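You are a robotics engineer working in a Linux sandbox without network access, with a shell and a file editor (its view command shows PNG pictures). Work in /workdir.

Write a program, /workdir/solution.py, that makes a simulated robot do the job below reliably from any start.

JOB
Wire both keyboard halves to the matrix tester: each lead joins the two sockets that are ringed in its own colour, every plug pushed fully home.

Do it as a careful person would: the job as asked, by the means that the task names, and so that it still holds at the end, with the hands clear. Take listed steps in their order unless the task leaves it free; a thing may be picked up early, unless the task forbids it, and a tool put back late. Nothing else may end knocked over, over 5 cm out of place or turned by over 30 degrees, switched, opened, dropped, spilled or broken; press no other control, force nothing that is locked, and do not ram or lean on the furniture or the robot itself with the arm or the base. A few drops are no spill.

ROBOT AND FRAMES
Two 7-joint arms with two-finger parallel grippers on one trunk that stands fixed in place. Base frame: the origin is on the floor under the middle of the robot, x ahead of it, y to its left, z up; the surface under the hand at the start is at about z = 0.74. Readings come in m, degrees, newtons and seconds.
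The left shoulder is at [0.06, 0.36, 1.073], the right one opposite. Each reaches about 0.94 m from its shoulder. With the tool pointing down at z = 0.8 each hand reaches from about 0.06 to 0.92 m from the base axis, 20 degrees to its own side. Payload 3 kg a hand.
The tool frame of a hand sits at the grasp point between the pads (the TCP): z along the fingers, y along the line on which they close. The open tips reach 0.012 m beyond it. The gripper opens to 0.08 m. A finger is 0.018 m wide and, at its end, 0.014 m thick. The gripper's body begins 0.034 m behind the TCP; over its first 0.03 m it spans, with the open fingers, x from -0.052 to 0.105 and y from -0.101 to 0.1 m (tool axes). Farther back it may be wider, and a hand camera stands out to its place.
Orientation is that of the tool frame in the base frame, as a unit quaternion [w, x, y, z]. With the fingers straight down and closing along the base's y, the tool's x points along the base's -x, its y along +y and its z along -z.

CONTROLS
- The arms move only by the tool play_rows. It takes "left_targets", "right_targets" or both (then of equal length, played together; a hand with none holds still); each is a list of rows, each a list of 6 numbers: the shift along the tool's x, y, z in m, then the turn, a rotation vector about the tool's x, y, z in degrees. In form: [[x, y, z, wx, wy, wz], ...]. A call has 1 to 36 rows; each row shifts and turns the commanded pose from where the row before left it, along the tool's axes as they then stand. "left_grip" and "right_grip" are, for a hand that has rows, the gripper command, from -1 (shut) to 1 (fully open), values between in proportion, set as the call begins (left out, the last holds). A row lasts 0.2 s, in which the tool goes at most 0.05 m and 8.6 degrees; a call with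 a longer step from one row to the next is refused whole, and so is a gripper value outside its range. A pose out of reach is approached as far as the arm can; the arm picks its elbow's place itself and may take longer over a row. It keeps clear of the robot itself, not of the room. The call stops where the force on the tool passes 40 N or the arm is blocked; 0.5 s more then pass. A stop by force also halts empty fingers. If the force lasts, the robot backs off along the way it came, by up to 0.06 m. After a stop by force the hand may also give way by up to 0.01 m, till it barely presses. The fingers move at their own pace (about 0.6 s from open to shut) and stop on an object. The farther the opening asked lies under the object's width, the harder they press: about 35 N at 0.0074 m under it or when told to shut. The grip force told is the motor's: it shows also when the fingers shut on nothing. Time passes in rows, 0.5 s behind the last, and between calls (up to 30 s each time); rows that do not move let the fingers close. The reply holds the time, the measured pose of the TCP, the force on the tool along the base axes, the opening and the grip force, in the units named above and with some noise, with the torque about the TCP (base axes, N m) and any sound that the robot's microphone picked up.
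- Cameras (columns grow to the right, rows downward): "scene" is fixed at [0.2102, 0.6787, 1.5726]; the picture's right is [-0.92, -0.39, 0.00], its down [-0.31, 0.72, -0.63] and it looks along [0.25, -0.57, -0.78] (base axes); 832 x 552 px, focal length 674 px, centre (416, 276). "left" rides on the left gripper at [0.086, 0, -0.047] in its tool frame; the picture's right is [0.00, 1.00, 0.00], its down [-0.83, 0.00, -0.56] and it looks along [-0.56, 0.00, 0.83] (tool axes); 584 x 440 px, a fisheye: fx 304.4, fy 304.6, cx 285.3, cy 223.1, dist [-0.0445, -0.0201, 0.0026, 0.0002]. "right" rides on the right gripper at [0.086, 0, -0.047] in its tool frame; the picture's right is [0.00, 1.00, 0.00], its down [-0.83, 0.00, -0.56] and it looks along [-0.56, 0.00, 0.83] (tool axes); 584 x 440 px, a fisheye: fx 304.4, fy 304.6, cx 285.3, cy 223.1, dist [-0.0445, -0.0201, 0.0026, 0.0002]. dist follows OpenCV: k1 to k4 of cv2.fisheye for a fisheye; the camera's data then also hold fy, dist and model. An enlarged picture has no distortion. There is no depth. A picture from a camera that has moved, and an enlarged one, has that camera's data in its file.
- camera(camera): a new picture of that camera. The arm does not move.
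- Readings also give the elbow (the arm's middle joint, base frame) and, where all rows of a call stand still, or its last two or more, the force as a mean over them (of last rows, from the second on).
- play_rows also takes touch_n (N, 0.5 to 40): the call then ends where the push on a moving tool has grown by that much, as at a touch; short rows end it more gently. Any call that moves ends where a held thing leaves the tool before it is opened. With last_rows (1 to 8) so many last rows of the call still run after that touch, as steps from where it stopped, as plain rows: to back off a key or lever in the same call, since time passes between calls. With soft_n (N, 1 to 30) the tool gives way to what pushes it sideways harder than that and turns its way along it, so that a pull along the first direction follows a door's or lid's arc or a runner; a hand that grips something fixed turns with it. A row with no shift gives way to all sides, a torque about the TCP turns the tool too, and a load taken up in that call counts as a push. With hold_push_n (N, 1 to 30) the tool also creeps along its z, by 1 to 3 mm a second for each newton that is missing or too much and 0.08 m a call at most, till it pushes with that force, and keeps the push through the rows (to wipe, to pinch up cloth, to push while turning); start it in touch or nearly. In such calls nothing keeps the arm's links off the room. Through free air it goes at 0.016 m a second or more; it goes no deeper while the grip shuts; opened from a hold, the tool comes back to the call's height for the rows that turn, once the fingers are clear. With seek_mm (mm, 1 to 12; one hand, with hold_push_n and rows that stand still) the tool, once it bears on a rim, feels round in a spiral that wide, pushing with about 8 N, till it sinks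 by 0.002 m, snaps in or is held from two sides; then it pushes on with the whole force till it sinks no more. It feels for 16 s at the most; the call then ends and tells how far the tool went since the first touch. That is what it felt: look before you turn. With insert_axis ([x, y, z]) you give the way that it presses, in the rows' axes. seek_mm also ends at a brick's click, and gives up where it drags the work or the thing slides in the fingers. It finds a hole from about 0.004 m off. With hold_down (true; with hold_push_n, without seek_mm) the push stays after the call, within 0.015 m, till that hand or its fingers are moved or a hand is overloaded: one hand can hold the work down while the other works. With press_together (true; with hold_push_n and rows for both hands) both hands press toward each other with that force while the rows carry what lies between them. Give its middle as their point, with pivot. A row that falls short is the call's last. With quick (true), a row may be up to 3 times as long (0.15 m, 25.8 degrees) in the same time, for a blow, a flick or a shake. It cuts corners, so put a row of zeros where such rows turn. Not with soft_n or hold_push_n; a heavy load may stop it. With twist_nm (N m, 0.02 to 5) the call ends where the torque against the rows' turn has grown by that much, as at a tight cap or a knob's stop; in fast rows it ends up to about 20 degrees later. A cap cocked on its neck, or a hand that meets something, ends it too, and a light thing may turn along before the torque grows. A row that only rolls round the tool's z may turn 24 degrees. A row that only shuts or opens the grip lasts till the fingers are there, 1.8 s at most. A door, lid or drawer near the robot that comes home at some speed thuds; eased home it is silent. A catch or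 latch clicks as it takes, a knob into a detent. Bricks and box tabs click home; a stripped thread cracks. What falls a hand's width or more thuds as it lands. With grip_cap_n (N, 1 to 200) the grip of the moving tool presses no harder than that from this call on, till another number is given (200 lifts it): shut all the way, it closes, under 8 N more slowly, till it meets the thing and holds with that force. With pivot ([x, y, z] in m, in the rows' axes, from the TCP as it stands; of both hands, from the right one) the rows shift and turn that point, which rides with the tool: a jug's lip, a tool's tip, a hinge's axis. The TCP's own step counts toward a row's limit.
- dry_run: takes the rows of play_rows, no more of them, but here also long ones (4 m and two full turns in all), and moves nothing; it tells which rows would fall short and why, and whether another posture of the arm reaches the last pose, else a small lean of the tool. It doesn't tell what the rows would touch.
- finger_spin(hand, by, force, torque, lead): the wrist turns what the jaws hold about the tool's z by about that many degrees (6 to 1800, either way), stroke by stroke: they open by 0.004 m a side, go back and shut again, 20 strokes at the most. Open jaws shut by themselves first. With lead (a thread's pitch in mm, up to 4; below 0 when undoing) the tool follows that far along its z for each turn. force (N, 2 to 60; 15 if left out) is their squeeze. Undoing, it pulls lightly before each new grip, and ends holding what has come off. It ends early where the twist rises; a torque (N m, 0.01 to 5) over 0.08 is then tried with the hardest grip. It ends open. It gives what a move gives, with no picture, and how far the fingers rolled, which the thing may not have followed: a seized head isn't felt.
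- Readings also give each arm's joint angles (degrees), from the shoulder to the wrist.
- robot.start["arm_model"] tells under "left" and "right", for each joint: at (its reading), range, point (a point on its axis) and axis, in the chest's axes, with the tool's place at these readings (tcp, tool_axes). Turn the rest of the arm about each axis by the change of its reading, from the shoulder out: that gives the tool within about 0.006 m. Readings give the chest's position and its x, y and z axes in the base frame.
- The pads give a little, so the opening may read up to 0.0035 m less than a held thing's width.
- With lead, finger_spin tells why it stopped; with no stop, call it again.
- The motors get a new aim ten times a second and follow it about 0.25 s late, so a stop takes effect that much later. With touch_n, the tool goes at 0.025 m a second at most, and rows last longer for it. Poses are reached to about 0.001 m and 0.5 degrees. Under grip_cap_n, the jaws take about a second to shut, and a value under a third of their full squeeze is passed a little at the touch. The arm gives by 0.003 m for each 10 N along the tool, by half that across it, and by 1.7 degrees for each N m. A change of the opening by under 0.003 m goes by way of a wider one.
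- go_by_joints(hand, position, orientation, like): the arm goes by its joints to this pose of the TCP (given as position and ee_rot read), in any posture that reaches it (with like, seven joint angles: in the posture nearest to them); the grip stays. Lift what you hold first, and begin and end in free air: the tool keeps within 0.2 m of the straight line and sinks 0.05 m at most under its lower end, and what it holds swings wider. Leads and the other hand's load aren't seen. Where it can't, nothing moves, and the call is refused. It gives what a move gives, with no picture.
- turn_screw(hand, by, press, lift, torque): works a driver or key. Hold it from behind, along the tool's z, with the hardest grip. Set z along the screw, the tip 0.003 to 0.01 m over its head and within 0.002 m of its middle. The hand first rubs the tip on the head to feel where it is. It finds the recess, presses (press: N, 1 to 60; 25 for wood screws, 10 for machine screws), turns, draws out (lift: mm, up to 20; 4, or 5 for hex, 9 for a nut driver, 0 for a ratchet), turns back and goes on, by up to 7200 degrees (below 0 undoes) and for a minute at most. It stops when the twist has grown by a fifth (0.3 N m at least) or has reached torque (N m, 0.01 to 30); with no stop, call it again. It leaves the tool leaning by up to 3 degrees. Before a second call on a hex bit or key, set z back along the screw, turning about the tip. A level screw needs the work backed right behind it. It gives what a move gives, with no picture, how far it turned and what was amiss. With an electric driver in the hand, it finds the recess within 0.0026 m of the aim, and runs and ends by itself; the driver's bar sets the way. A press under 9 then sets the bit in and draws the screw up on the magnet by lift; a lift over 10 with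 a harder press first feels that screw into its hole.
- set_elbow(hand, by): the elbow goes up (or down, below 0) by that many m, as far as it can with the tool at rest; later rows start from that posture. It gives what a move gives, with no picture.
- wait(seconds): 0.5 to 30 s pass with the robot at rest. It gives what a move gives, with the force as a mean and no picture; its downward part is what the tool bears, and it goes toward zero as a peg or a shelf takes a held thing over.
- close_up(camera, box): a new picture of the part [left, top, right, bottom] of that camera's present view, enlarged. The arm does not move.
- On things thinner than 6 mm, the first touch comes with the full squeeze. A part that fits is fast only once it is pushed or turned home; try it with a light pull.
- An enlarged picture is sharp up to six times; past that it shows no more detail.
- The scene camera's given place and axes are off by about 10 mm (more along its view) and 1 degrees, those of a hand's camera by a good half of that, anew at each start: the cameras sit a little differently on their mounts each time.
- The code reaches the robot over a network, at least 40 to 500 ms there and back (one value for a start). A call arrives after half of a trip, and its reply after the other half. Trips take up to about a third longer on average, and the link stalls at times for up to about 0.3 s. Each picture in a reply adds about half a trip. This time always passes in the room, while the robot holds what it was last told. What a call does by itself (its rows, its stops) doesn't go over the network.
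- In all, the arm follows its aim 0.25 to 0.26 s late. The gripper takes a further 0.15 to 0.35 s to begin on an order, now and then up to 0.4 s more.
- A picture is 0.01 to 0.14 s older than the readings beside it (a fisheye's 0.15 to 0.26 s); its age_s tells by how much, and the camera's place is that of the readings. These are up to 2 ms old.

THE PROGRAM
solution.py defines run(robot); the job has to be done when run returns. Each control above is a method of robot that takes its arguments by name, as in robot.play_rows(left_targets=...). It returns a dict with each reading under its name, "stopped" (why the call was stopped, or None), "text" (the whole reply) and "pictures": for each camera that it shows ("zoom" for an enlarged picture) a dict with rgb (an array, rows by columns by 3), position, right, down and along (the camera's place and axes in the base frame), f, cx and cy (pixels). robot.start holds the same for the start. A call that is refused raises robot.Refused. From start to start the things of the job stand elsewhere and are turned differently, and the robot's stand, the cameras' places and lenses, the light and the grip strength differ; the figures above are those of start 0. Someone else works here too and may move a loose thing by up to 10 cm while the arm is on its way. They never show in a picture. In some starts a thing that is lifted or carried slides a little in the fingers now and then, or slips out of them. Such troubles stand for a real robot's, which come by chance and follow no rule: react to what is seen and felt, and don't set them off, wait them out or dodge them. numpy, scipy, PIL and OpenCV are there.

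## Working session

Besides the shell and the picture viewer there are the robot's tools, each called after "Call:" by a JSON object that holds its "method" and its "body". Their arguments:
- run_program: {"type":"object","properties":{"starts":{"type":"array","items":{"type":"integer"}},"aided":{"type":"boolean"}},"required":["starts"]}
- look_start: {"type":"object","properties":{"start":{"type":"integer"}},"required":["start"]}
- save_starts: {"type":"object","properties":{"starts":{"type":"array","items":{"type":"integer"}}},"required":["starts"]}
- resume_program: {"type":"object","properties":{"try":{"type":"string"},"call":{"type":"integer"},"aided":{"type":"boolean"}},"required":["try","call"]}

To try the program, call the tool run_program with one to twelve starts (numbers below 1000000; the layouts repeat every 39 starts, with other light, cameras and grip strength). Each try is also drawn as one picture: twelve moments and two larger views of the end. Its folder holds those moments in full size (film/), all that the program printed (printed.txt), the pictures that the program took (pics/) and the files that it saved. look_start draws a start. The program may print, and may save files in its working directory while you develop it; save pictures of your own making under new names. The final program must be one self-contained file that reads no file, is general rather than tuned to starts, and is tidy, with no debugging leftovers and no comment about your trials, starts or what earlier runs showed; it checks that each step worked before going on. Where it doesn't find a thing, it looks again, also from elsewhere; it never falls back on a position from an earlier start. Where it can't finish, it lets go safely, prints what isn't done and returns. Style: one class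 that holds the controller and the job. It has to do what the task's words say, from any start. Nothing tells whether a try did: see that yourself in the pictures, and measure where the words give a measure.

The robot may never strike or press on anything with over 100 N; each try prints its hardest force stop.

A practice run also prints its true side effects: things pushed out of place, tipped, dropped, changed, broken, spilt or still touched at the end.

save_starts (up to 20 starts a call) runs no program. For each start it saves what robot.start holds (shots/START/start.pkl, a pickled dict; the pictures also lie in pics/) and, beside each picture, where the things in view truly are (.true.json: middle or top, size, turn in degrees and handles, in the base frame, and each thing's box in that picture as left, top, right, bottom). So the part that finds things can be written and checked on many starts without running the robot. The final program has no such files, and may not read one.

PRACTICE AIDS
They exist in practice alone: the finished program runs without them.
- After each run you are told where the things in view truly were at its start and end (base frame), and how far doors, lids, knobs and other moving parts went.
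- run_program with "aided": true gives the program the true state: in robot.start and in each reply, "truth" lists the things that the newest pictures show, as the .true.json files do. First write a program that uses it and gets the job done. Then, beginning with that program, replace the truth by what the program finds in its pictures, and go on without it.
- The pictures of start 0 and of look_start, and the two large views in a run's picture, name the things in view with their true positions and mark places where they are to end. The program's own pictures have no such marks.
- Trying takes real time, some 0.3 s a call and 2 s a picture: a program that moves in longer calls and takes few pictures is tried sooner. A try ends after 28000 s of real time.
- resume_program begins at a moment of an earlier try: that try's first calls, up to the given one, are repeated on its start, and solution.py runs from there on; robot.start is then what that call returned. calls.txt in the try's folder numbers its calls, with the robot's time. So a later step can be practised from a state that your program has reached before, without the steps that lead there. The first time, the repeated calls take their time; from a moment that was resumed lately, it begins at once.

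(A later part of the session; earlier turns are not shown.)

```bash
cd /workdir && ls && cat build.sh && cat src/a_head.py && cat src/b_vision.py
```

```text
__pycache__
body.py
build.sh
devlib.py
exp.py
left_cal0.npy
lib.py
mont.py
off.py
patchcols.npy
pics
rec.py
right_cal0.npy
runs
shots
solution.py
src
start0
t1.py
t10.py
t11.py
t12.py
t13.py
t14.py
t15.py
t16.py
t2.py
t3.py
t4.py
t5.py
t6.py
t7.py
t8.py
t9.py
view
#!/bin/sh
cd /workdir
if [ "$1" = final ]; then cat src/a_head.py src/b_vision.py src/c_plan.py src/d_job.py > solution.py
else cat src/a_head.py src/b_vision.py src/c_plan.py src/d_job.py src/z_dev.py > solution.py; fi
python3 -m py_compile solution.py && wc -l solution.py
"""Wire both keyboard halves to the matrix tester.

Each hand camera finds the row of sockets and calibrates itself on it.  Each lead is then
lifted clear by one plug, laid down with its other plug on a free spot, and plugged in one end
after the other.  Lengths are in metres and angles in degrees.  A pose is a position of the TCP
with the tool's (yaw, pitch, roll).  Bench coordinates are (u, d, h): to the left along the row
of sockets from its middle, out from the boxes' front, and up from the table.
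"""
import itertools
from types import SimpleNamespace as Record

import cv2
import numpy as np
from scipy import ndimage
from scipy.optimize import least_squares, linear_sum_assignment
from scipy.spatial.transform import Rotation

# The robot.
SIDE = {"left": 1, "right": -1}
SHOULDER = np.array([0.06, 0.36, 1.073])
WRIST_BACK, WRIST_ASIDE, SHORTEST_ARM, LONGEST_ARM = 0.207, 0.088, 0.22, 0.712
WRIST_MIDDLE, WRIST_RANGE = -45, 164
CAMERA_IN_TOOL = np.array([0.086, 0.0, -0.047])
FINGER_TIP, FINGER_WIDTH, FINGER_THICKNESS = 0.012, 0.018, 0.014
# Points on the palm, the block before it, the camera and the fingers, in the tool frame.
UNDERSIDE = np.array(
    [(x, y, -0.034) for x in (-0.022, 0.022) for y in np.linspace(-0.102, 0.102, 35)]
    + [(x, y, -0.046) for x in (-0.052, -0.04) for y in (-0.022, 0, 0.022)]
    + [(x, y, -0.036) for x in (0.07, 0.112) for y in (-0.016, 0.016)]
    + [(x, side * y, z) for x in (-0.009, 0.009) for side in (-1, 1)
       for y, z in ((0.01, 0.012), (0.024, 0.012), (0.026, -0.006), (0.037, -0.025))])
UP = np.array([0.0, 0.0, 1.0])

# The tester and the two fixtures.
TABLE_Z = 0.74
SOCKET_U = np.array([315, 279, 243, 207, 129, 93, 57, 21,
                     -21, -57, -93, -129, -207, -243, -279, -315]) / 1000
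SOCKET_H, RING_RADIUS = 0.038, 0.012
BOX_H, BOX_U, LABEL_D = 0.058, 0.342, -0.0105
KEYS_H, KEYS_U, KEYS_D = 0.077, 0.185, -0.03

# The leads.  A plug's nose is the front of its barrel, where the pin begins.
PIN, BARREL, BARREL_RADIUS, CABLE_RADIUS = 0.014, 0.026, 0.006, 0.0018
COLOURS = ("red", "orange", "yellow", "green", "blue", "purple", "pink", "white")
WHITE = COLOURS.index("white")
# Their (R, G, B) as multiples of the table's colour, up to brightness.
TINTS = np.array([[3.0, 1, 0.9], [2.05, 1, 0.41], [1.34, 1, 0.27], [0.52, 1, 0.57],
                  [0.66, 1, 1.62], [1.68, 1, 1.82], [1.82, 1, 1.13], [1.15, 1, 0.895]])
PLUG_MATCH = 0.63

# The way of working.
PARKED = np.array([0.42, 0.47, 1.08, 0, 0, 0])
OPENING, GRIP_BEHIND_NOSE = 0.019, 0.015
TRAVEL_H, HANG_H, STANDOFF = 0.10, 0.40, 0.036
TAIL_REACH = 0.305
# The TCP while a hanging lead is laid down: (distance from where its tail lands, height).
LAYING = [(0.08, HANG_H), (0.12, 0.30), (0.20, 0.24), (0.27, 0.17), (0.32, 0.11)]
# Looks at the rings: the camera's (bearing, dip, distance) and the tool's (yaw, pitch).
RING_LOOKS = [(0, 45, 0.25, 0, 0), (30, 55, 0.22, 75, -10), (0, 35, 0.2, 0, 25),
              (0, 40, 0.17, 0, 10), (-30, 55, 0.22, -75, -10), (0, 55, 0.22, 0, -20)]
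BETWEEN_FINGERS = [215, 290, 355, 430]


# ---------------------------------------------------------------------------- geometry

def unit(vectors):
    return vectors / np.maximum(np.linalg.norm(vectors, axis=-1, keepdims=True), 1e-12)


def heading(yaw, climb=0.0):
    """The unit vector(s) of a compass direction and a climb."""
    yaw, climb = np.broadcast_arrays(np.radians(yaw), np.radians(climb))
    return np.stack([np.cos(yaw) * np.cos(climb), np.sin(yaw) * np.cos(climb), np.sin(climb)], -1)


def bearing(vector):
    return np.degrees(np.arctan2(vector[1], vector[0]))


def wrap(angle):
    return (angle + 180) % 360 - 180


def tool_axes(angles):
    """At zero the fingers point down with the camera toward the robot; pitch leans them ahead."""
    yaw, pitch, roll = angles
    return Rotation.from_euler("ZXY", [yaw, roll, 180 - pitch], degrees=True).as_matrix()


def grid(*ranges):
    """All combinations of the given values, one to a row."""
    return np.stack(np.meshgrid(*ranges, indexing="ij"), -1).reshape(-1, len(ranges))


def spread(half, step):
    return step * np.arange(-round(half / step), round(half / step) + 1)


def to_base(bench, u, d, h=0.0):
    u, d, h = (np.asarray(value, float)[..., None] for value in (u, d, h))
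    return bench.origin + u * heading(bench.yaw + 90) - d * heading(bench.yaw) + h * UP


def to_bench(bench, points):
    offset = points - bench.origin
    return offset @ heading(bench.yaw + 90), -offset @ heading(bench.yaw), offset @ UP


# ---------------------------------------------------------------------------- cameras

def make_view(picture, mount):
    """A picture with its camera; mount corrects the camera's given place (shift, then turn)."""
    axes = Rotation.from_matrix(np.transpose([picture[k] for k in ("right", "down", "along")]))
    return Record(rgb=picture["rgb"],
                  position=np.asarray(picture["position"]) + axes.apply(mount[:3]),
                  axes=(axes * Rotation.from_rotvec(mount[3:])).as_matrix(),
                  focal=np.array([picture["f"], picture.get("fy", picture["f"])]),
                  centre=np.array([picture["cx"], picture["cy"]]),
                  dist=picture["dist"] if picture.get("model") == "fisheye" else None)


def project(view, points):
    local = (points - view.position) @ view.axes
    if view.dist is None:
        scale = 1 / np.maximum(local[..., 2], 1e-6)
    else:
        off_axis = np.maximum(np.hypot(local[..., 0], local[..., 1]), 1e-9)
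        angle = np.arctan2(off_axis, local[..., 2])
        scale = angle * np.polyval([*view.dist[::-1], 1], angle ** 2) / off_axis
    return local[..., :2] * scale[..., None] * view.focal + view.centre


def sample(view, image, points):
    """What an image of this view holds where it shows the points; zero outside of it."""
    pixels = project(view, points).astype(np.float32).reshape(-1, 2)
    padded = np.pad(pixels, ((0, -len(pixels) % 1024), (0, 0))).reshape(-1, 1024, 2)
    values = cv2.remap(image, padded, None, cv2.INTER_LINEAR).reshape(-1, *image.shape[2:])
    return values[:len(pixels)].reshape(points.shape[:-1] + image.shape[2:])


# ---------------------------------------------------------------------------- colours

def chroma(rgb, table):
    """How a colour departs from the table's, whatever its brightness."""
    ratio = (rgb + 4) / (table + 4)
    return ratio / ratio.mean(-1, keepdims=True) - 1


TINT_CHROMA = (TINTS / TINTS.mean(-1, keepdims=True) - 1).astype(np.float32)


def lead_amounts(rgb, table, shade):
    """For each lead's colour, how fully each pixel shows it; shade is the table's light there."""
    tint = chroma(rgb, table).astype(np.float32)
    strength = np.linalg.norm(tint, axis=-1)
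    agreement = unit(tint) @ unit(TINT_CHROMA).T
    amounts = np.clip(tint @ TINT_CHROMA.T / (TINT_CHROMA ** 2).sum(1) * 2.2 - 0.45, 0, 1)
    nearest = agreement[..., :WHITE].argmax(-1)
    for colour in range(WHITE):
        amounts[..., colour] *= (nearest == colour) & (strength > 0.13)
    light = (rgb / table).min(-1) / shade
    coloured = cv2.dilate(amounts[..., :WHITE].max(-1), np.ones((3, 3)))
    amounts[..., WHITE] *= (np.clip((light - 0.8) / 0.3, 0, 1) * (strength < 0.25)
                            * (agreement[..., WHITE] > 0.75) * (coloured < 0.5))
    amounts[rgb.max(-1) < 14] = 0
    return np.ascontiguousarray(np.moveaxis(amounts, -1, 0))


def table_shade(rgb, table):
    """How brightly the table is lit around each pixel."""
    light = cv2.resize((rgb / table).mean(-1).astype(np.float32), None, fx=1 / 8, fy=1 / 8,
                       interpolation=cv2.INTER_AREA)
    tint = cv2.resize(np.linalg.norm(chroma(cv2.blur(rgb, (3, 3)), table), axis=-1),
                      light.shape[::-1], interpolation=cv2.INTER_AREA)
    bare = (tint < 0.07).astype(np.float32)
    usual = np.median(light[bare > 0]) if bare.any() else np.median(light)
    bare *= light > 0.45 * usual
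    blurred = [cv2.GaussianBlur(a, (0, 0), 3) for a in (light * bare, bare)]
    return cv2.resize((blurred[0] + 0.02 * usual) / (blurred[1] + 0.02), rgb.shape[1::-1])


def read_colours(view, table):
    """Adds to a view the leads' colours and what else is not bare table."""
    rgb = cv2.GaussianBlur(view.rgb, (0, 0), 0.6 if view.dist is not None else 1.2)
    shade = table_shade(rgb, table)
    view.leads = lead_amounts(rgb, table, shade)
    light = (rgb / table).mean(-1) / shade
    tint = np.linalg.norm(chroma(cv2.blur(rgb, (3, 3)), table), axis=-1)
    view.bare = ((tint < 0.09) & (light > 0.5) & (light < 1.25)).astype(np.float32)
    return view


# ---------------------------------------------------------------------------- sockets

def find_bench(view):
    """The row of coloured labels on the dark boxes gives the sockets' rough place, or None."""
    xs, ys = np.arange(1.0, 0.35, -0.002), np.arange(0.7, -0.7, -0.002)
    points = grid(xs, ys, [TABLE_Z + BOX_H]).reshape(len(xs), len(ys), 3)
    light = np.log(sample(view, view.rgb, points).max(-1) + 8)
    label = cv2.erode(cv2.blur(light, (3, 1)), np.ones((3, 7)))
    beside, behind = cv2.blur(light, (3, 5)), cv2.blur(light, (11, 1))
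    around = np.maximum.reduce([np.roll(beside, 9, 1), np.roll(beside, -9, 1),
                                np.roll(behind, 7, 0)])
    contrast = cv2.dilate(np.clip(label - around, 0, 0.7), np.ones((3, 3)))
    contrast = cv2.GaussianBlur(contrast, (0, 0), 1)
    best, bench = 4.0, None
    for yaw in spread(25, 0.5):
        shifts = np.round(SOCKET_U[:, None] * heading(yaw + 90)[:2] / 0.002).astype(int)
        total = sum(np.roll(contrast, shift, (0, 1)) for shift in shifts)
        if total.max() > best:
            best = total.max()
            origin = points.reshape(-1, 3)[total.argmax()] + LABEL_D * heading(yaw) - BOX_H * UP
            bench = Record(origin=origin, yaw=yaw)
    return bench


def fit_ring(view, centre, yaw, search):
    """The true centre and the colour of the ring that is expected at centre, or None."""
    across = heading(yaw + 90)
    turns = np.linspace(0, 2 * np.pi, 48, endpoint=False)
    spokes = np.cos(turns)[:, None] * across + np.sin(turns)[:, None] * UP
    light = np.log(view.rgb.max(-1) + 5)
    places = centre + grid(*[spread(search, 0.001)] * 2) @ np.array([across, UP])
    inside, outside = (sample(view, light, places[:, None] + radius * spokes).mean(-1)
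                       for radius in (RING_RADIUS - 0.002, RING_RADIUS + 0.002))
    centre = places[np.argmax(inside - outside)]
    radii = RING_RADIUS + spread(0.004, 0.0001)
    model = np.c_[np.cos(turns), np.sin(turns), np.ones(len(turns))]
    for _ in range(2):
        values = sample(view, view.rgb, centre + spokes[:, None] * radii[:, None])
        colour, face = np.median(values[:, :10], (0, 1)), np.median(values[:, -10:], (0, 1))
        step = colour - face
        if step.max() < 8:
            return None
        edge = radii[0] + 0.0001 * (np.clip((values - face) @ step / (step @ step), 0, 1).sum(1)
                                    - 0.5)
        good = np.ones(len(turns), bool)
        for _ in range(3):
            fit = np.linalg.lstsq(model[good], edge[good], rcond=None)[0]
            miss = np.abs(edge - model @ fit)
            good = miss < max(3.5 * np.median(miss), 1e-4)
        centre = centre + fit[0] * across + fit[1] * UP
    if np.sqrt(np.mean(miss ** 2)) > 0.0005 or abs(fit[2] - RING_RADIUS) > 0.0015:
        return None
    return Record(centre=centre, colour=colour)


def calibrate(pictures, bench, socket_u):
    """Fits the bench and a camera's mount to the rings at socket_u in that camera's pictures.
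    Also gives the colours in which each ring was seen."""
    def unpack(x):
        bench = Record(origin=x[:3], yaw=np.degrees(x[3]))
        return (bench, to_base(bench, socket_u, 0, SOCKET_H),
                [make_view(picture, x[4:]) for picture in pictures])

    def misses(x):
        _, centres, views = unpack(x)
        expected = np.array([project(view, centres) for view in views])
        return np.r_[(expected[seen] - pixels).ravel(), 20 * x[4:]]

    x = np.r_[bench.origin, np.radians(bench.yaw), np.zeros(6)]
    for search in (0.016, 0.005, 0.002):
        bench, centres, views = unpack(x)
        rings = [[fit_ring(view, centre, bench.yaw, search) for centre in centres]
                 for view in views]
        seen = np.array([[ring is not None for ring in row] for row in rings])
        pixels = np.reshape([project(view, ring.centre) for view, row in zip(views, rings)
                             for ring in row if ring], (-1, 2))
        result = least_squares(misses, x, loss="soft_l1", f_scale=0.3, x_scale=1e-3)
        x = result.x
    seen[seen.copy()] = np.hypot(*result.fun[:-6].reshape(-1, 2).T) < 1
    colours = [[rings[row][column].colour for row in np.flatnonzero(seen[:, column])]
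               for column in range(len(socket_u))]
    return unpack(x)[0], x[4:], colours


# ---------------------------------------------------------------------------- plugs

def plug_outline(view, noses, axes, margin):
    """Points along the silhouettes of plugs, moved outward by margin (inward, below zero)."""
    sight = unit(view.position - noses + axes * BARREL / 2)
    side = unit(np.cross(axes, sight))
    top = np.cross(side, axes) * np.where((sight * axes).sum(-1, keepdims=True) < 0, 1, -1)
    stations = [(back, BARREL_RADIUS, 0) for back in np.linspace(0.003, 0.023, 5)]
    stations += [(-margin, BARREL_RADIUS, turn) for turn in (25, 45, 65)]
    stations += [(BARREL + margin, BARREL_RADIUS, turn) for turn in (-15, -35)]
    stations += [(0.032, 0.0033, 0), (0.035, 0.0029, 0), (0.04, CABLE_RADIUS, 0),
                 (0.045, CABLE_RADIUS, 0)]
    back, radius, turn = np.array(stations + [(b, r, 180 - t) for b, r, t in stations]).T[..., None]
    rim = np.cos(np.radians(turn)) * side[:, None] + np.sin(np.radians(turn)) * top[:, None]
    return noses[:, None] - back * axes[:, None] + np.maximum(radius + margin, 0) * rim


def plug_match(view, colour, noses, axes, margin):
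    """Near 1 where a plug of that colour fills the outline and ends at it."""
    inside, outside = (sample(view, view.leads[colour], plug_outline(view, noses, axes, m))
                       for m in (-margin, margin))
    return (inside - outside).mean(-1)


def fit_plug(views, colour, middle, yaw, search, turn):
    """Fits a lying plug near the given middle of its barrel.  From one view its height is taken
    as given; from more it is measured, along the first view's line of sight."""
    sight = views[0].position - middle
    steps = np.array([[1, 0, 0], [0, 1, 0], sight / sight[2]])
    free = len(views) > 1
    climb = 0.0
    levels = [(search, 0.002, turn, 10, 0.002, np.arange(-0.002, 0.03, 0.003), [0]),
              (0.002, 0.001, 8, 4, 0.0015, spread(0.003, 0.0015), spread(20, 10)),
              (0.0008, 0.0004, 3, 1.5, 0.001, spread(0.0012, 0.0006), spread(6, 3))]
    for half, step, half_turn, turn_step, margin, rises, climbs in levels:
        tries = grid(spread(half, step), spread(half, step), rises if free else [0],
                     spread(half_turn, turn_step), climbs if free else [0])
        middles = middle + tries[:, :3] @ steps
        axes = heading(yaw + tries[:, 3], climb + tries[:, 4])
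        scores = np.mean([plug_match(view, colour, middles + axes * BARREL / 2, axes, margin)
                          for view in views], 0)
        best = scores.argmax()
        middle, yaw, climb = middles[best], wrap(yaw + tries[best, 3]), climb + tries[best, 4]
    match = np.mean([plug_match(view, colour, (middle + axes[best] * BARREL / 2)[None],
                                axes[[best]], 0.002) for view in views])
    return Record(colour=colour, middle=middle, yaw=yaw, climb=climb, match=match)


def make_chart(view, bench, u, d):
    """The table from above at a pixel a millimetre, between the limits u and d."""
    us, ds = np.arange(*u, 0.001), np.arange(*d, 0.001)
    points = to_base(bench, us[None], ds[:, None], 0.004)
    leads = np.array([sample(view, amount, points) for amount in view.leads])
    taken = (sample(view, view.bare, points) < 0.5).astype(np.uint8)
    disc = cv2.getStructuringElement(cv2.MORPH_ELLIPSE, (9, 9))
    return Record(view=view, bench=bench, us=us, ds=ds, points=points, leads=leads, taken=taken,
                  bulky=cv2.morphologyEx(taken, cv2.MORPH_OPEN, disc))


def chart_at(chart, layer, points):
    """A layer's values under the points; beyond the chart's edge, those at the edge."""
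    u, d, _ = to_bench(chart.bench, points)
    index = [(d - chart.ds[0]) * 1000, (u - chart.us[0]) * 1000]
    return ndimage.map_coordinates(layer, index, order=0, mode="nearest")


def find_plugs(chart, colour):
    """The plugs of one colour that lie on the charted part of the table, best first."""
    blobs = cv2.GaussianBlur(chart.leads[colour], (0, 0), 4.5)
    peaks = np.argwhere((blobs == cv2.dilate(blobs, np.ones((15, 15)))) & (blobs > 0.42))
    plugs = []
    for row, column in sorted(peaks, key=lambda peak: -blobs[tuple(peak)])[:14]:
        middle = to_base(chart.bench, chart.us[column], chart.ds[row], BARREL_RADIUS)
        plugs.append(fit_plug([chart.view], colour, middle, 0, 0.008, 180))
    kept = []
    for plug in sorted(plugs, key=lambda plug: -plug.match):
        if plug.match > PLUG_MATCH and all(np.linalg.norm(plug.middle - other.middle) > 0.012
                                    for other in kept):
            kept.append(plug)
    return kept
```

```bash
cd /workdir && cat src/c_plan.py && cat src/z_dev.py
```

```text
# ---------------------------------------------------------------------------- planning

def make_rows(start, poses, step, turn=8.0):
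    """Rows that lead from the start through the poses in straight lines."""
    path = [start]
    for pose in poses:
        change = pose - path[-1]
        count = np.ceil(max(np.linalg.norm(change[:3]) / step, np.abs(change[3:]).sum() / turn))
        path.extend(np.linspace(path[-1], pose, max(int(count), 1) + 1)[1:])
    rows = []
    for before, after in zip(path, path[1:]):
        back = tool_axes(before[3:]).T
        spin = Rotation.from_matrix(back @ tool_axes(after[3:])).as_rotvec(degrees=True)
        rows.append(np.r_[back @ (after - before)[:3], spin].tolist())
    return rows


def shifted(pose, shift):
    return np.r_[pose[:3] + shift, pose[3:]]


def look_pose(camera, yaw, pitch):
    """The pose that puts the hand's camera at the given place."""
    return np.r_[camera - tool_axes((yaw, pitch, 0)) @ CAMERA_IN_TOOL, yaw, pitch, 0]


def strain(hand, pose):
    """How awkward a pose is for an arm: zero if easy, infinite if surely out of reach."""
    fingers = tool_axes(pose[3:])[:, 2]
    arm = pose[:3] - WRIST_BACK * fingers - SHOULDER * [1, SIDE[hand], 1]
    outward = unit(arm * [1, 1, 0])
    length = np.linalg.norm(arm - WRIST_ASIDE * unit(outward - (outward @ fingers) * fingers))
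    twist = abs(SIDE[hand] * (pose[3] - bearing(arm)) - WRIST_MIDDLE) - WRIST_RANGE
    if not SHORTEST_ARM < length < LONGEST_ARM or twist > 25:
        return np.inf
    return (150 * max(length - LONGEST_ARM + 0.025, 0) + 30 * max(SHORTEST_ARM + 0.06 - length, 0)
            + 0.1 * max(twist + 10, 0))


def gripper_room(bench, pose, seated_u):
    """How far the gripper's underside stays above the boxes and the plugs in them."""
    u, d, h = to_bench(bench, pose[:3] + UNDERSIDE @ tool_axes(pose[3:]).T)
    over_box = (np.abs(u) < BOX_U + 0.004) & (d < 0.004)
    over_keys = over_box & (np.abs(u) > KEYS_U) & (d < KEYS_D)
    over_plug = (np.abs(u[:, None] - seated_u) < 0.008).any(1) & (d < 0.04)
    return np.min(h - np.select([over_keys, over_box, over_plug],
                                [KEYS_H, BOX_H, SOCKET_H + BARREL_RADIUS], -np.inf))


def clutter(chart, plug):
    """What else lies where the fingers take a plug: (a cable beside it, something in the way)."""
    def most(layer, sideways):
        spots = grid(np.arange(-0.013, 0.0095, 0.001), np.r_[-sideways, sideways])
        points = plug.middle + spots @ heading(plug.yaw + np.array([0, 90]))
        return chart_at(chart, layer, points).sum()

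    others = np.delete(chart.leads, plug.colour, 0).max(0) > 0.5
    beside = np.arange(0.0105, 0.025, 0.001)
    return (most(others, np.arange(0.006, 0.025, 0.001)) + most(chart.taken, beside) > 12,
            most(chart.bulky, beside) > 25 or most(others, np.arange(0.0005, 0.004, 0.001)) > 16)


def grasp_pose(bench, plug, angles, over_cable):
    """The pose for taking a lying plug, and how far the fingertips then reach past its axis."""
    axes = tool_axes(angles)
    centre = plug.middle + (BARREL / 2 - GRIP_BEHIND_NOSE) * heading(plug.yaw, plug.climb)
    corner = np.abs(axes[2, :2]) @ [FINGER_WIDTH / 2, OPENING / 2 + FINGER_THICKNESS]
    floor = bench.origin[2] + (0.0038 if over_cable else 0.0006)
    depth = min(0.0048, (centre[2] - floor - corner) / -axes[2, 2])
    return np.r_[centre + (depth - FINGER_TIP) * axes[:, 2], angles], depth


def socket_pose(bench, socket, pitch, standoff=0.0):
    """The pose that holds a plug in the usual way with its nose this far before the socket."""
    angles = (bench.yaw, pitch, 0)
    centre = socket.centre - (standoff + GRIP_BEHIND_NOSE) * heading(bench.yaw)
    return np.r_[centre + (0.0045 - FINGER_TIP) * tool_axes(angles)[:, 2], angles]


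def grasps(bench, plug, socket, seated_u, over_cable=False):
    """The ways to take a lying plug to a socket, each with a cost."""
    lean = plug.climb if abs(plug.climb) > 5 else 0
    for hand, pitch in itertools.product(SIDE, (0, 5, 10, 14)):
        cost = (0.1 * pitch + 1.5 * (hand != socket.hand)
                + strain(hand, socket_pose(bench, socket, pitch, -0.004)))
        for yaw in plug.yaw + np.array([-360, 0, 360]) if cost < np.inf else ():
            for roll in (0, -4, 4, -8, 8):
                angles = (yaw, np.clip(pitch + lean, -12, 15), roll)
                pose, depth = grasp_pose(bench, plug, angles, over_cable)
                awkward = strain(hand, pose)
                if awkward == np.inf:
                    break
                if depth > 0.0014 and gripper_room(bench, pose, seated_u) > 0.0015:
                    yield Record(hand=hand, pose=pose, plug=plug, socket=socket, pitch=pitch,
                                 cost=cost + awkward + 800 * (0.0048 - depth)
                                 + 0.03 * max(abs(yaw - bench.yaw) - 150, 0))
                    break


def best_grasp(*arguments):
    return min(grasps(*arguments), key=lambda grasp: grasp.cost, default=None)


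def best_landing(chart, socket, seated_u):
    """Where to lay the tail of a lead that goes into this socket first, with a cost."""
    bench = chart.bench
    others = (np.delete(chart.leads, socket.colour, 0).max(0) > 0.5).astype(np.uint8)
    own = cv2.dilate(chart.leads[socket.colour], np.ones((9, 9))) > 0.3
    to_cable = ndimage.distance_transform_edt(1 - others) / 1000
    to_bulk = ndimage.distance_transform_edt((chart.bulky == 0) | own) / 1000
    start = socket.centre - (STANDOFF + GRIP_BEHIND_NOSE) * heading(bench.yaw)
    start[2] = bench.origin[2] + BARREL_RADIUS
    best = Record(cost=np.inf)
    for yaw in bench.yaw + 180 - np.sign(socket.mate.u - socket.u) * np.arange(30, 90, 2):
        tail, landing = (start + reach * heading(yaw) for reach in (TAIL_REACH, TAIL_REACH + 0.03))
        u, d, _ = to_bench(bench, landing)
        if abs(u) > BOX_U + 0.11 or not 0.07 < d < 0.27:
            continue
        around = tail + grid(*[spread(0.015, 0.0075)] * 2, [0])
        cost = (100 * np.maximum(0.032 - chart_at(chart, to_cable, around), 0).mean()
                + 400 * np.maximum(0.04 - chart_at(chart, to_bulk, around), 0).mean())
        for aside in (-0.02, 0.02) if cost < best.cost else ():
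            plug = Record(middle=tail + aside * heading(bench.yaw), yaw=wrap(yaw), climb=0)
            grasp = best_grasp(bench, plug, socket.mate, seated_u)
            cost += min(grasp.cost, 10) / 2 if grasp else 6
        if cost < best.cost:
            best = Record(cost=cost, point=landing, yaw=wrap(yaw + 180))
    return best


# ---- development logging
import time, pickle, traceback, sys
np.set_printoptions(suppress=True, precision=4, linewidth=200)
_LOG = open("log.txt", "w", buffering=1)
_T0 = time.time()
_N = [0]
_W = [None]
def log(*a):
    print(*a, file=_LOG)
def _short(v):
    if isinstance(v, Record):
        return "{" + " ".join(f"{k}={_short(x)}" for k, x in vars(v).items() if k not in ("mate", "view", "leads", "taken", "bulky", "points", "us", "ds", "rgb", "bare", "bench", "axes", "focal", "dist")) + "}"
    if isinstance(v, (list, tuple)):
        return "[" + ", ".join(_short(x) for x in v[:3]) + ("...]" if len(v) > 3 else "]")
    if isinstance(v, (float, np.floating)):
        return "%.4g" % v
    if isinstance(v, np.ndarray):
        return "(" + " ".join("%.4f" % x if abs(x) < 2 else "%.1f" % x for x in v.ravel()[:8]) + ")"
    return str(v)[:60]
def _call(self, control, **arguments):
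    reply = getattr(self.robot, control)(**arguments)
    self.readings.update(reply)
    _N[0] += 1
    h = next((k for k in SIDE if k + "_targets" in arguments), None)
    if h:
        log("  #%d t=%.0f/%.0f %s %d rows" % (_N[0], reply["time_s"], time.time() - _T0, h[0], len(arguments[h + "_targets"])), _short(self.pose(h)),
            "err", np.round((self.pose(h) - self.aim[h]) * [1e3, 1e3, 1e3, 1, 1, 1], 1), "F", reply[h + "_force"], "w", reply[h + "_width"],
            *[f"{k}={v}" for k, v in arguments.items() if "targets" not in k], reply["stopped"] or "", reply.get("heard") or "")
    else:
        log("  #%d %s" % (_N[0], control), arguments)
        if "truth" in reply and _W[0] is not None:
            log("     truth", [(t["centre"], t.get("tilt")) for t in reply["truth"] if t["name"] == COLOURS[_W[0]] + " plug"])
        _STATE["pics"][_N[0]] = {h: self.pose(h) for h in SIDE}
    return reply
Wiring.call = _call
_reaches = Wiring.reaches
def _reaches2(self, hand, *poses):
    _N[0] += 1
    r = _reaches(self, hand, *poses)
    log("  #%d dry" % _N[0], r)
    return r
Wiring.reaches = _reaches2
_STATE = {"pics": {}, "events": []}
def _trace(owner, name, show=True):
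    f = owner[name] if isinstance(owner, dict) else getattr(owner, name)
    def g(*a, **k):
        args = a if isinstance(owner, dict) else a[1:]
        if name == "pick": _W[0] = args[0].plug.colour
        if show: log(">", name, *[_short(x) for x in args])
        if name in ("insert", "pick"): _STATE["events"].append((name, _N[0], pickle.loads(pickle.dumps(args))))
        t = time.process_time()
        try:
            r = f(*a, **k)
        except Setback as e:
            log("!!", name, e)
            raise
        if r is not None and name not in ("survey",): log("<", name, _short(r), "cpu %.1f" % (time.process_time() - t))
        if not isinstance(owner, dict):
            s = a[0]
            _STATE.update(mount=s.mount, table=s.table, bench=s.bench, sockets=s.sockets)
            pickle.dump(_STATE, open("state.pkl", "wb"))
            _STATE.setdefault("seated", {})[_N[0]] = [x.seated for x in s.sockets]
        return r
    if isinstance(owner, dict): owner[name] = g
    else: setattr(owner, name, g)
for _n in ("find_sockets", "calibrate_hand", "survey", "choose", "pick", "carry", "insert", "press_home", "let_go", "inspect", "rake", "unplug", "reseat", "check_grip", "take_seated"):
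    if hasattr(Wiring, _n): _trace(Wiring, _n)
for _n in ("fit_held", "seat_gap"):
    if _n in globals(): _trace(globals(), _n, False)
_fp, _fr, _cl = fit_plug, fit_ring, clutter
def fit_plug(views, colour, middle, yaw, search, turn):
    r = _fp(views, colour, middle, yaw, search, turn)
    if turn < 180: log("    fit", _short(r))
    return r
def fit_ring(view, centre, yaw, search):
    r = _fr(view, centre, yaw, search)
    if view.dist is None: log("    ring", r and np.round((r.centre - centre) * 1e3, 2))
    return r
def clutter(chart, plug):
    r = _cl(chart, plug)
    log("    clutter", COLOURS[plug.colour], _short(plug), r)
    return r
_run = run
def run(robot):
    try:
        _run(robot)
    except BaseException:
        log(traceback.format_exc())
        raise
    log("END real %.0f" % (time.time() - _T0))
```

```bash
cd /workdir && cat src/d_job.py
```

```text
# ---------------------------------------------------------------------------- the job

class Setback(Exception):
    """A step did not work out."""


class Wiring:
    """The controller and the job."""

    def __init__(self, robot):
        self.robot = robot
        self.readings = dict(robot.start)
        self.aim = {hand: np.zeros(6) for hand in SIDE}
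        self.aim = {hand: self.pose(hand) for hand in SIDE}
        self.mount = {hand: np.zeros(6) for hand in SIDE}
        self.table = {}
        self.bench = None
        self.sockets = []
        self.at_work = None
        self.holding = False
        self.letdowns = []

    # ------------------------------------------------------------------------ moving and seeing

    def call(self, control, **arguments):
        reply = getattr(self.robot, control)(**arguments)
        self.readings.update(reply)
        return reply

    def pose(self, hand):
        """The measured pose, with its yaw counted the way the wrist has turned."""
        w, x, y, z = self.readings[hand + "_ee_rot"]
        yaw, roll, lean = Rotation.from_quat([x, y, z, w]).as_euler("ZXY", degrees=True)
        near = self.aim[hand][3:]
        return np.r_[self.readings[hand + "_position"],
                     near + wrap(np.array([yaw, 180 - lean, roll]) - near)]

    def play(self, hand, *poses, step=0.04, still=0, opening=None, **guard):
        """Moves through the poses; tells whether that ended without a stop."""
        rows = make_rows(self.aim[hand], poses, step) + [[0.0] * 6] * still
        if opening is not None:
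            guard[hand + "_grip"] = opening / 0.04 - 1
        start, self.aim[hand] = self.aim[hand], poses[-1]
        for first in range(0, len(rows), 36):
            reply = self.call("play_rows", **{hand + "_targets": rows[first:first + 36]}, **guard)
            if reply["stopped"]:
                self.aim[hand] = (start + poses[-1]) / 2
                self.aim[hand] = self.pose(hand)
                return False
        return True

    def move(self, hand, *poses, **options):
        """Moves through free air, and checks that the hand got there with what it holds."""
        free = self.play(hand, *poses, **options)
        miss = np.abs(self.pose(hand) - poses[-1])
        if not free or miss[:3].max() > 0.008 or miss[3:].max() > 4:
            self.aim[hand] = self.pose(hand)
            raise Setback(f"the {hand} hand did not get there: {self.readings['stopped']}")
        if self.holding and self.readings[hand + "_width"] < BARREL_RADIUS:
            raise Setback("the plug has left the fingers")

    def steer(self, hand, pose, **options):
        """A short move that also makes up for the arm's present error."""
        return self.play(hand, self.aim[hand] + pose - self.pose(hand), **options)

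    def grip(self, hand, opening):
        self.play(hand, self.aim[hand], opening=opening)
        return self.readings[hand + "_width"]

    def reaches(self, hand, *poses):
        rows = make_rows(self.aim[hand], poses, 0.2, 30)
        return "fall short" not in self.robot.dry_run(**{hand + "_targets": rows})["text"]

    def at_height(self, pose, height):
        return np.r_[pose[:2], self.bench.origin[2] + height, pose[3:]]

    def use(self, hand):
        """Gets the other hand out of this one's way."""
        for other, side in SIDE.items():
            if other != hand and self.at_work != hand:
                self.move(other, PARKED * [1, side, 1, 1, 1, 1])
        self.at_work = hand

    def picture(self, hand, box=None):
        if box:
            picture = self.call("close_up", camera=hand, box=box)["pictures"]["zoom"]
        else:
            picture = self.call("camera", camera=hand)["pictures"][hand]
        return {**picture, "rgb": np.asarray(picture["rgb"], np.float32)}

    def view(self, hand, box=None):
        return read_colours(make_view(self.picture(hand, box), self.mount[hand]), self.table[hand])

    # ------------------------------------------------------------------------ finding the sockets

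    def find_sockets(self):
        benches, seen = [], []
        for hand, side in SIDE.items():
            socket_u = SOCKET_U[SOCKET_U * side > 0]
            for x, y in ((0.45, 0.15), (0.6, 0.1), (0.35, 0.2), (0.55, 0.3)):
                self.use(hand)
                self.move(hand, np.array([x, y * side, 1.05, 0, 0, 0]), still=1, opening=0.08)
                bench = find_bench(make_view(self.picture(hand), self.mount[hand]))
                if bench:
                    bench, colours = self.calibrate_hand(hand, bench, socket_u)
                    if min(map(len, colours)) >= 3:
                        break
            else:
                raise Setback(f"the {hand} sockets were not found")
            benches.append(bench)
            seen += [chroma(np.median(colour, 0), self.table[hand]) for colour in colours]
            self.sockets += [Record(hand=hand, u=u, centre=to_base(bench, u, 0, SOCKET_H),
                                    seated=False) for u in socket_u]
        left, right = (to_base(bench, side * BOX_U / 2, 0)
                       for bench, side in zip(benches, SIDE.values()))
        self.bench = Record(origin=(left + right) / 2, yaw=bearing(left - right) - 90)
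        unlike = np.linalg.norm(np.array(seen)[:, None] - np.repeat(TINT_CHROMA, 2, 0), axis=-1)
        for socket, column in zip(self.sockets, linear_sum_assignment(unlike ** 2)[1]):
            socket.colour = column // 2
        for socket, other in itertools.permutations(self.sockets, 2):
            if socket.colour == other.colour:
                socket.mate = other

    def calibrate_hand(self, hand, bench, socket_u):
        middle = to_base(bench, socket_u.mean(), 0, SOCKET_H)
        pictures = []
        for way, dip, distance, yaw, pitch in RING_LOOKS:
            camera = middle - distance * heading(bench.yaw + way, -dip)
            self.move(hand, look_pose(camera, bench.yaw + yaw, pitch), still=2)
            pictures.append(self.picture(hand))
        bench, self.mount[hand], colours = calibrate(pictures, bench, socket_u)
        view = make_view(pictures[-1], self.mount[hand])
        spots = grid(socket_u.mean() + spread(0.12, 0.004), np.arange(0.03, 0.2, 0.004))
        self.table[hand] = np.median(sample(view, view.rgb, to_base(bench, *spots.T)), 0)
        return bench, colours

    # ------------------------------------------------------------------------ choosing a plug

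    def seated_u(self):
        return np.array([socket.u for socket in self.sockets if socket.seated])

    def survey(self, hand, u):
        """Looks down on the table before the boxes."""
        self.use(hand)
        camera = to_base(self.bench, u * SIDE[hand], 0.17, 0.32)
        self.move(hand, look_pose(camera, self.bench.yaw, -20), still=1, opening=0.08)
        limits = sorted(SIDE[hand] * (u + np.array([-0.36, 0.38])))
        return make_chart(self.view(hand), self.bench, limits, (0.004, 0.33))

    def loose_plugs(self, chart, colour):
        """The plugs of a colour on the chart, but for those that are in their sockets."""
        taken = [project(chart.view, socket.centre - BARREL / 2 * heading(self.bench.yaw))
                 for socket in self.sockets if socket.seated and socket.colour == colour]
        return [plug for plug in find_plugs(chart, colour)
                if all(np.linalg.norm(project(chart.view, plug.middle) - pixel) > 20
                       for pixel in taken)]

    def choose(self, chart, sockets):
        """The grasps that would fill one of the sockets, best first."""
        choices = []
        for colour in {socket.colour for socket in sockets}:
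            plugs = self.loose_plugs(chart, colour)
            lane = chart.ds @ chart.leads[colour].sum(1) / (chart.leads[colour].sum() + 1)
            for socket in (socket for socket in sockets if plugs and socket.colour == colour):
                landing = None if socket.mate.seated else best_landing(chart, socket,
                                                                       self.seated_u())
                for plug in plugs:
                    cable, blocked = clutter(chart, plug)
                    letdowns = sum(np.linalg.norm(plug.middle - spot) < 0.01
                                   for spot in self.letdowns)
                    grasp = best_grasp(self.bench, plug, socket, self.seated_u(), cable)
                    if grasp and not blocked and letdowns < 2:
                        grasp.landing = landing
                        grasp.cost += 40 * lane + 4 * letdowns + (landing.cost if landing else 0)
                        choices.append(grasp)
        return sorted(choices, key=lambda grasp: grasp.cost)

    # ------------------------------------------------------------------------ picking and carrying

    def pick(self, grasp):
        """Takes a lying plug after two closer looks; tells how it sits in the tool frame."""
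        hand, plug = grasp.hand, grasp.plug
        self.letdowns.append(plug.middle)
        self.use(hand)
        above = self.at_height(grasp.pose, TRAVEL_H)
        if not self.reaches(hand, above, grasp.pose):
            raise Setback("the plug is out of reach")
        self.move(hand, above, still=1, opening=OPENING)
        views = [self.view(hand)]
        plug = fit_plug(views, plug.colour, plug.middle, plug.yaw, 0.012, 30)
        u, d, _ = to_bench(self.bench, plug.middle)
        chart = make_chart(views[0], self.bench, (u - 0.04, u + 0.04), (d - 0.04, d + 0.04))
        cable, blocked = clutter(chart, plug)
        if blocked:
            raise Setback("something is in the fingers' way")
        self.move(hand, shifted(self.regrasp(grasp, plug, cable), 0.03 * UP), still=1)
        views.append(self.view(hand))
        plug = fit_plug(views, plug.colour, plug.middle, plug.yaw, 0.002, 10)
        pose = self.regrasp(grasp, plug, cable)
        self.steer(hand, shifted(pose, 0.014 * UP))
        free = self.steer(hand, pose, step=0.005, touch_n=4)
        if free and abs(self.pose(hand)[2] - pose[2]) > 0.0005:
            self.steer(hand, pose, step=0.005, touch_n=4)
        if self.pose(hand)[2] > pose[2] + 0.003:
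            raise Setback("the hand met something on its way down")
        width = self.grip(hand, 0)
        if not 0.009 < width < 0.0128:
            raise Setback(f"the fingers did not close on the plug alone ({width} m)")
        self.holding = True
        pose = self.pose(hand)
        nose = (plug.middle + BARREL / 2 * heading(plug.yaw, plug.climb) - pose[:3])
        return Record(colour=plug.colour, nose=nose @ tool_axes(pose[3:]) * [1, 0, 1],
                      pitch=pose[4] - plug.climb)

    def regrasp(self, grasp, plug, cable):
        """The pose nearest to a planned grasp, for the plug as it is now seen."""
        poses = [other.pose for other in grasps(self.bench, plug, grasp.socket, self.seated_u(),
                                                cable) if other.hand == grasp.hand]
        poses = [pose for pose in poses if abs(pose[3] - grasp.pose[3]) < 60]
        if plug.match < PLUG_MATCH or not poses:
            raise Setback("the plug can't be taken as it was planned")
        return min(poses, key=lambda pose: np.abs(pose - grasp.pose)[4:].sum())

    def carry(self, hand, held, socket, landing):
        """Brings the held plug before its socket; a free tail is laid down on the way."""
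        before = socket_pose(self.bench, socket, held.pitch, STANDOFF)
        self.move(hand, shifted(self.aim[hand], 0.012 * UP), step=0.01)
        if landing:
            path = [np.r_[landing.point + reach * heading(landing.yaw)
                          + (height - BARREL_RADIUS) * UP, landing.yaw, held.pitch, 0]
                    for reach, height in LAYING]
            self.move(hand, self.at_height(self.aim[hand], TRAVEL_H), path[0], step=0.025, still=4)
            self.move(hand, *path[1:], self.at_height(before, TRAVEL_H), before, step=0.02, still=1)
        else:
            slack = 0.02 * unit((socket.mate.centre - self.aim[hand][:3]) * [1, 1, 0])
            self.move(hand, self.at_height(shifted(self.aim[hand], slack), TRAVEL_H),
                      self.at_height(before, TRAVEL_H), before, step=0.025, still=1)

    # ------------------------------------------------------------------------ plugging in

    def held_pose(self, held, nose):
        """The pose that puts the held plug's nose at a point, square to the boxes."""
        angles = (self.bench.yaw, held.pitch, 0)
        return np.r_[nose - tool_axes(angles) @ held.nose, angles]

    def push(self, hand):
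        return -np.dot(self.readings[hand + "_force"], heading(self.bench.yaw))

    def insert(self, hand, held, socket):
        ahead = heading(self.bench.yaw)
        for aside, up in ((0, 0), (0, 0.002), (0, -0.002), (0.002, 0), (-0.002, 0)):
            self.steer(hand, self.held_pose(held, socket.centre - STANDOFF * ahead), still=1)
            view = self.view(hand, BETWEEN_FINGERS)
            ring = fit_ring(view, socket.centre, self.bench.yaw, 0.003)
            hole = (ring or socket).centre + aside * heading(self.bench.yaw + 90) + up * UP
            home = self.held_pose(held, hole)
            for _ in range(2):
                self.steer(hand, shifted(home, -(PIN + 0.003) * ahead), step=0.01)
            entered = self.steer(hand, shifted(home, -(PIN - 0.004) * ahead), step=0.002, still=2,
                                 touch_n=7)
            if entered and self.push(hand) < 6.5:
                self.press_home(hand, home, socket)
                return
            self.steer(hand, shifted(home, -(PIN + 0.005) * ahead), step=0.005)
        raise Setback("the plug does not go in")

    def press_home(self, hand, home, socket):
        """Pushes the held plug till it bears on the socket, and lets go of it."""
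        ahead = heading(self.bench.yaw)
        gap = (home - self.pose(hand))[:3] @ ahead
        self.play(hand, shifted(self.aim[hand], (gap + 0.006) * ahead), step=0.003, still=2)
        gap = (home - self.pose(hand))[:3] @ ahead
        socket.seated = gap < 0.003 and self.push(hand) > 10
        self.play(hand, shifted(self.aim[hand], -max(self.push(hand) - 2, 0) / 3300 * ahead),
                  step=0.003)
        if not socket.seated:
            raise Setback("the plug did not go home")
        self.holding = False
        self.grip(hand, OPENING)
        self.move(hand, self.at_height(self.aim[hand], TRAVEL_H))

    def let_go(self):
        """Lays down what the hand at work may hold, and lifts that hand clear."""
        hand = self.at_work
        if self.holding and self.readings[hand + "_width"] > BARREL_RADIUS:
            u, d, h = to_bench(self.bench, self.aim[hand][:3])
            spot = np.r_[to_base(self.bench, u, np.clip(d, 0.14, 0.22), h), self.aim[hand][3:]]
            self.play(hand, spot, self.at_height(spot, 0.05), step=0.02)
            self.play(hand, self.at_height(spot, 0.02), touch_n=4)
        self.holding = False
        self.grip(hand, OPENING)
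        if self.aim[hand][2] < self.bench.origin[2] + TRAVEL_H:
            self.play(hand, self.at_height(self.aim[hand], TRAVEL_H))

    # ------------------------------------------------------------------------ the whole

    def wire_one(self, hand):
        sockets = [socket for socket in self.sockets if socket.hand == hand and not socket.seated]
        sockets = [socket for socket in sockets if socket.mate.seated] or sockets
        choices = self.choose(self.survey(hand, 0.2), sockets)
        if not choices:
            raise Setback("no plug can be taken")
        grasp = choices[0]
        held = self.pick(grasp)
        self.carry(grasp.hand, held, grasp.socket, grasp.landing)
        self.insert(grasp.hand, held, grasp.socket)

    def work(self):
        self.find_sockets()
        for hand in SIDE:
            setbacks = 0
            while setbacks < 4 and not all(socket.seated for socket in self.sockets
                                           if socket.hand == hand):
                try:
                    self.wire_one(hand)
                except Setback as setback:
                    print(setback)
                    setbacks += 1
                    self.let_go()
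            self.inspect(hand)
        self.use(None)

    def inspect(self, hand):
        self.use(hand)
        for u in (0.075, 0.261):
            camera = to_base(self.bench, u * SIDE[hand], 0.13, 0.17)
            self.move(hand, look_pose(camera, self.bench.yaw, 0), still=1, opening=0.08)
            self.view(hand)


def run(robot):
    Wiring(robot).work()
```

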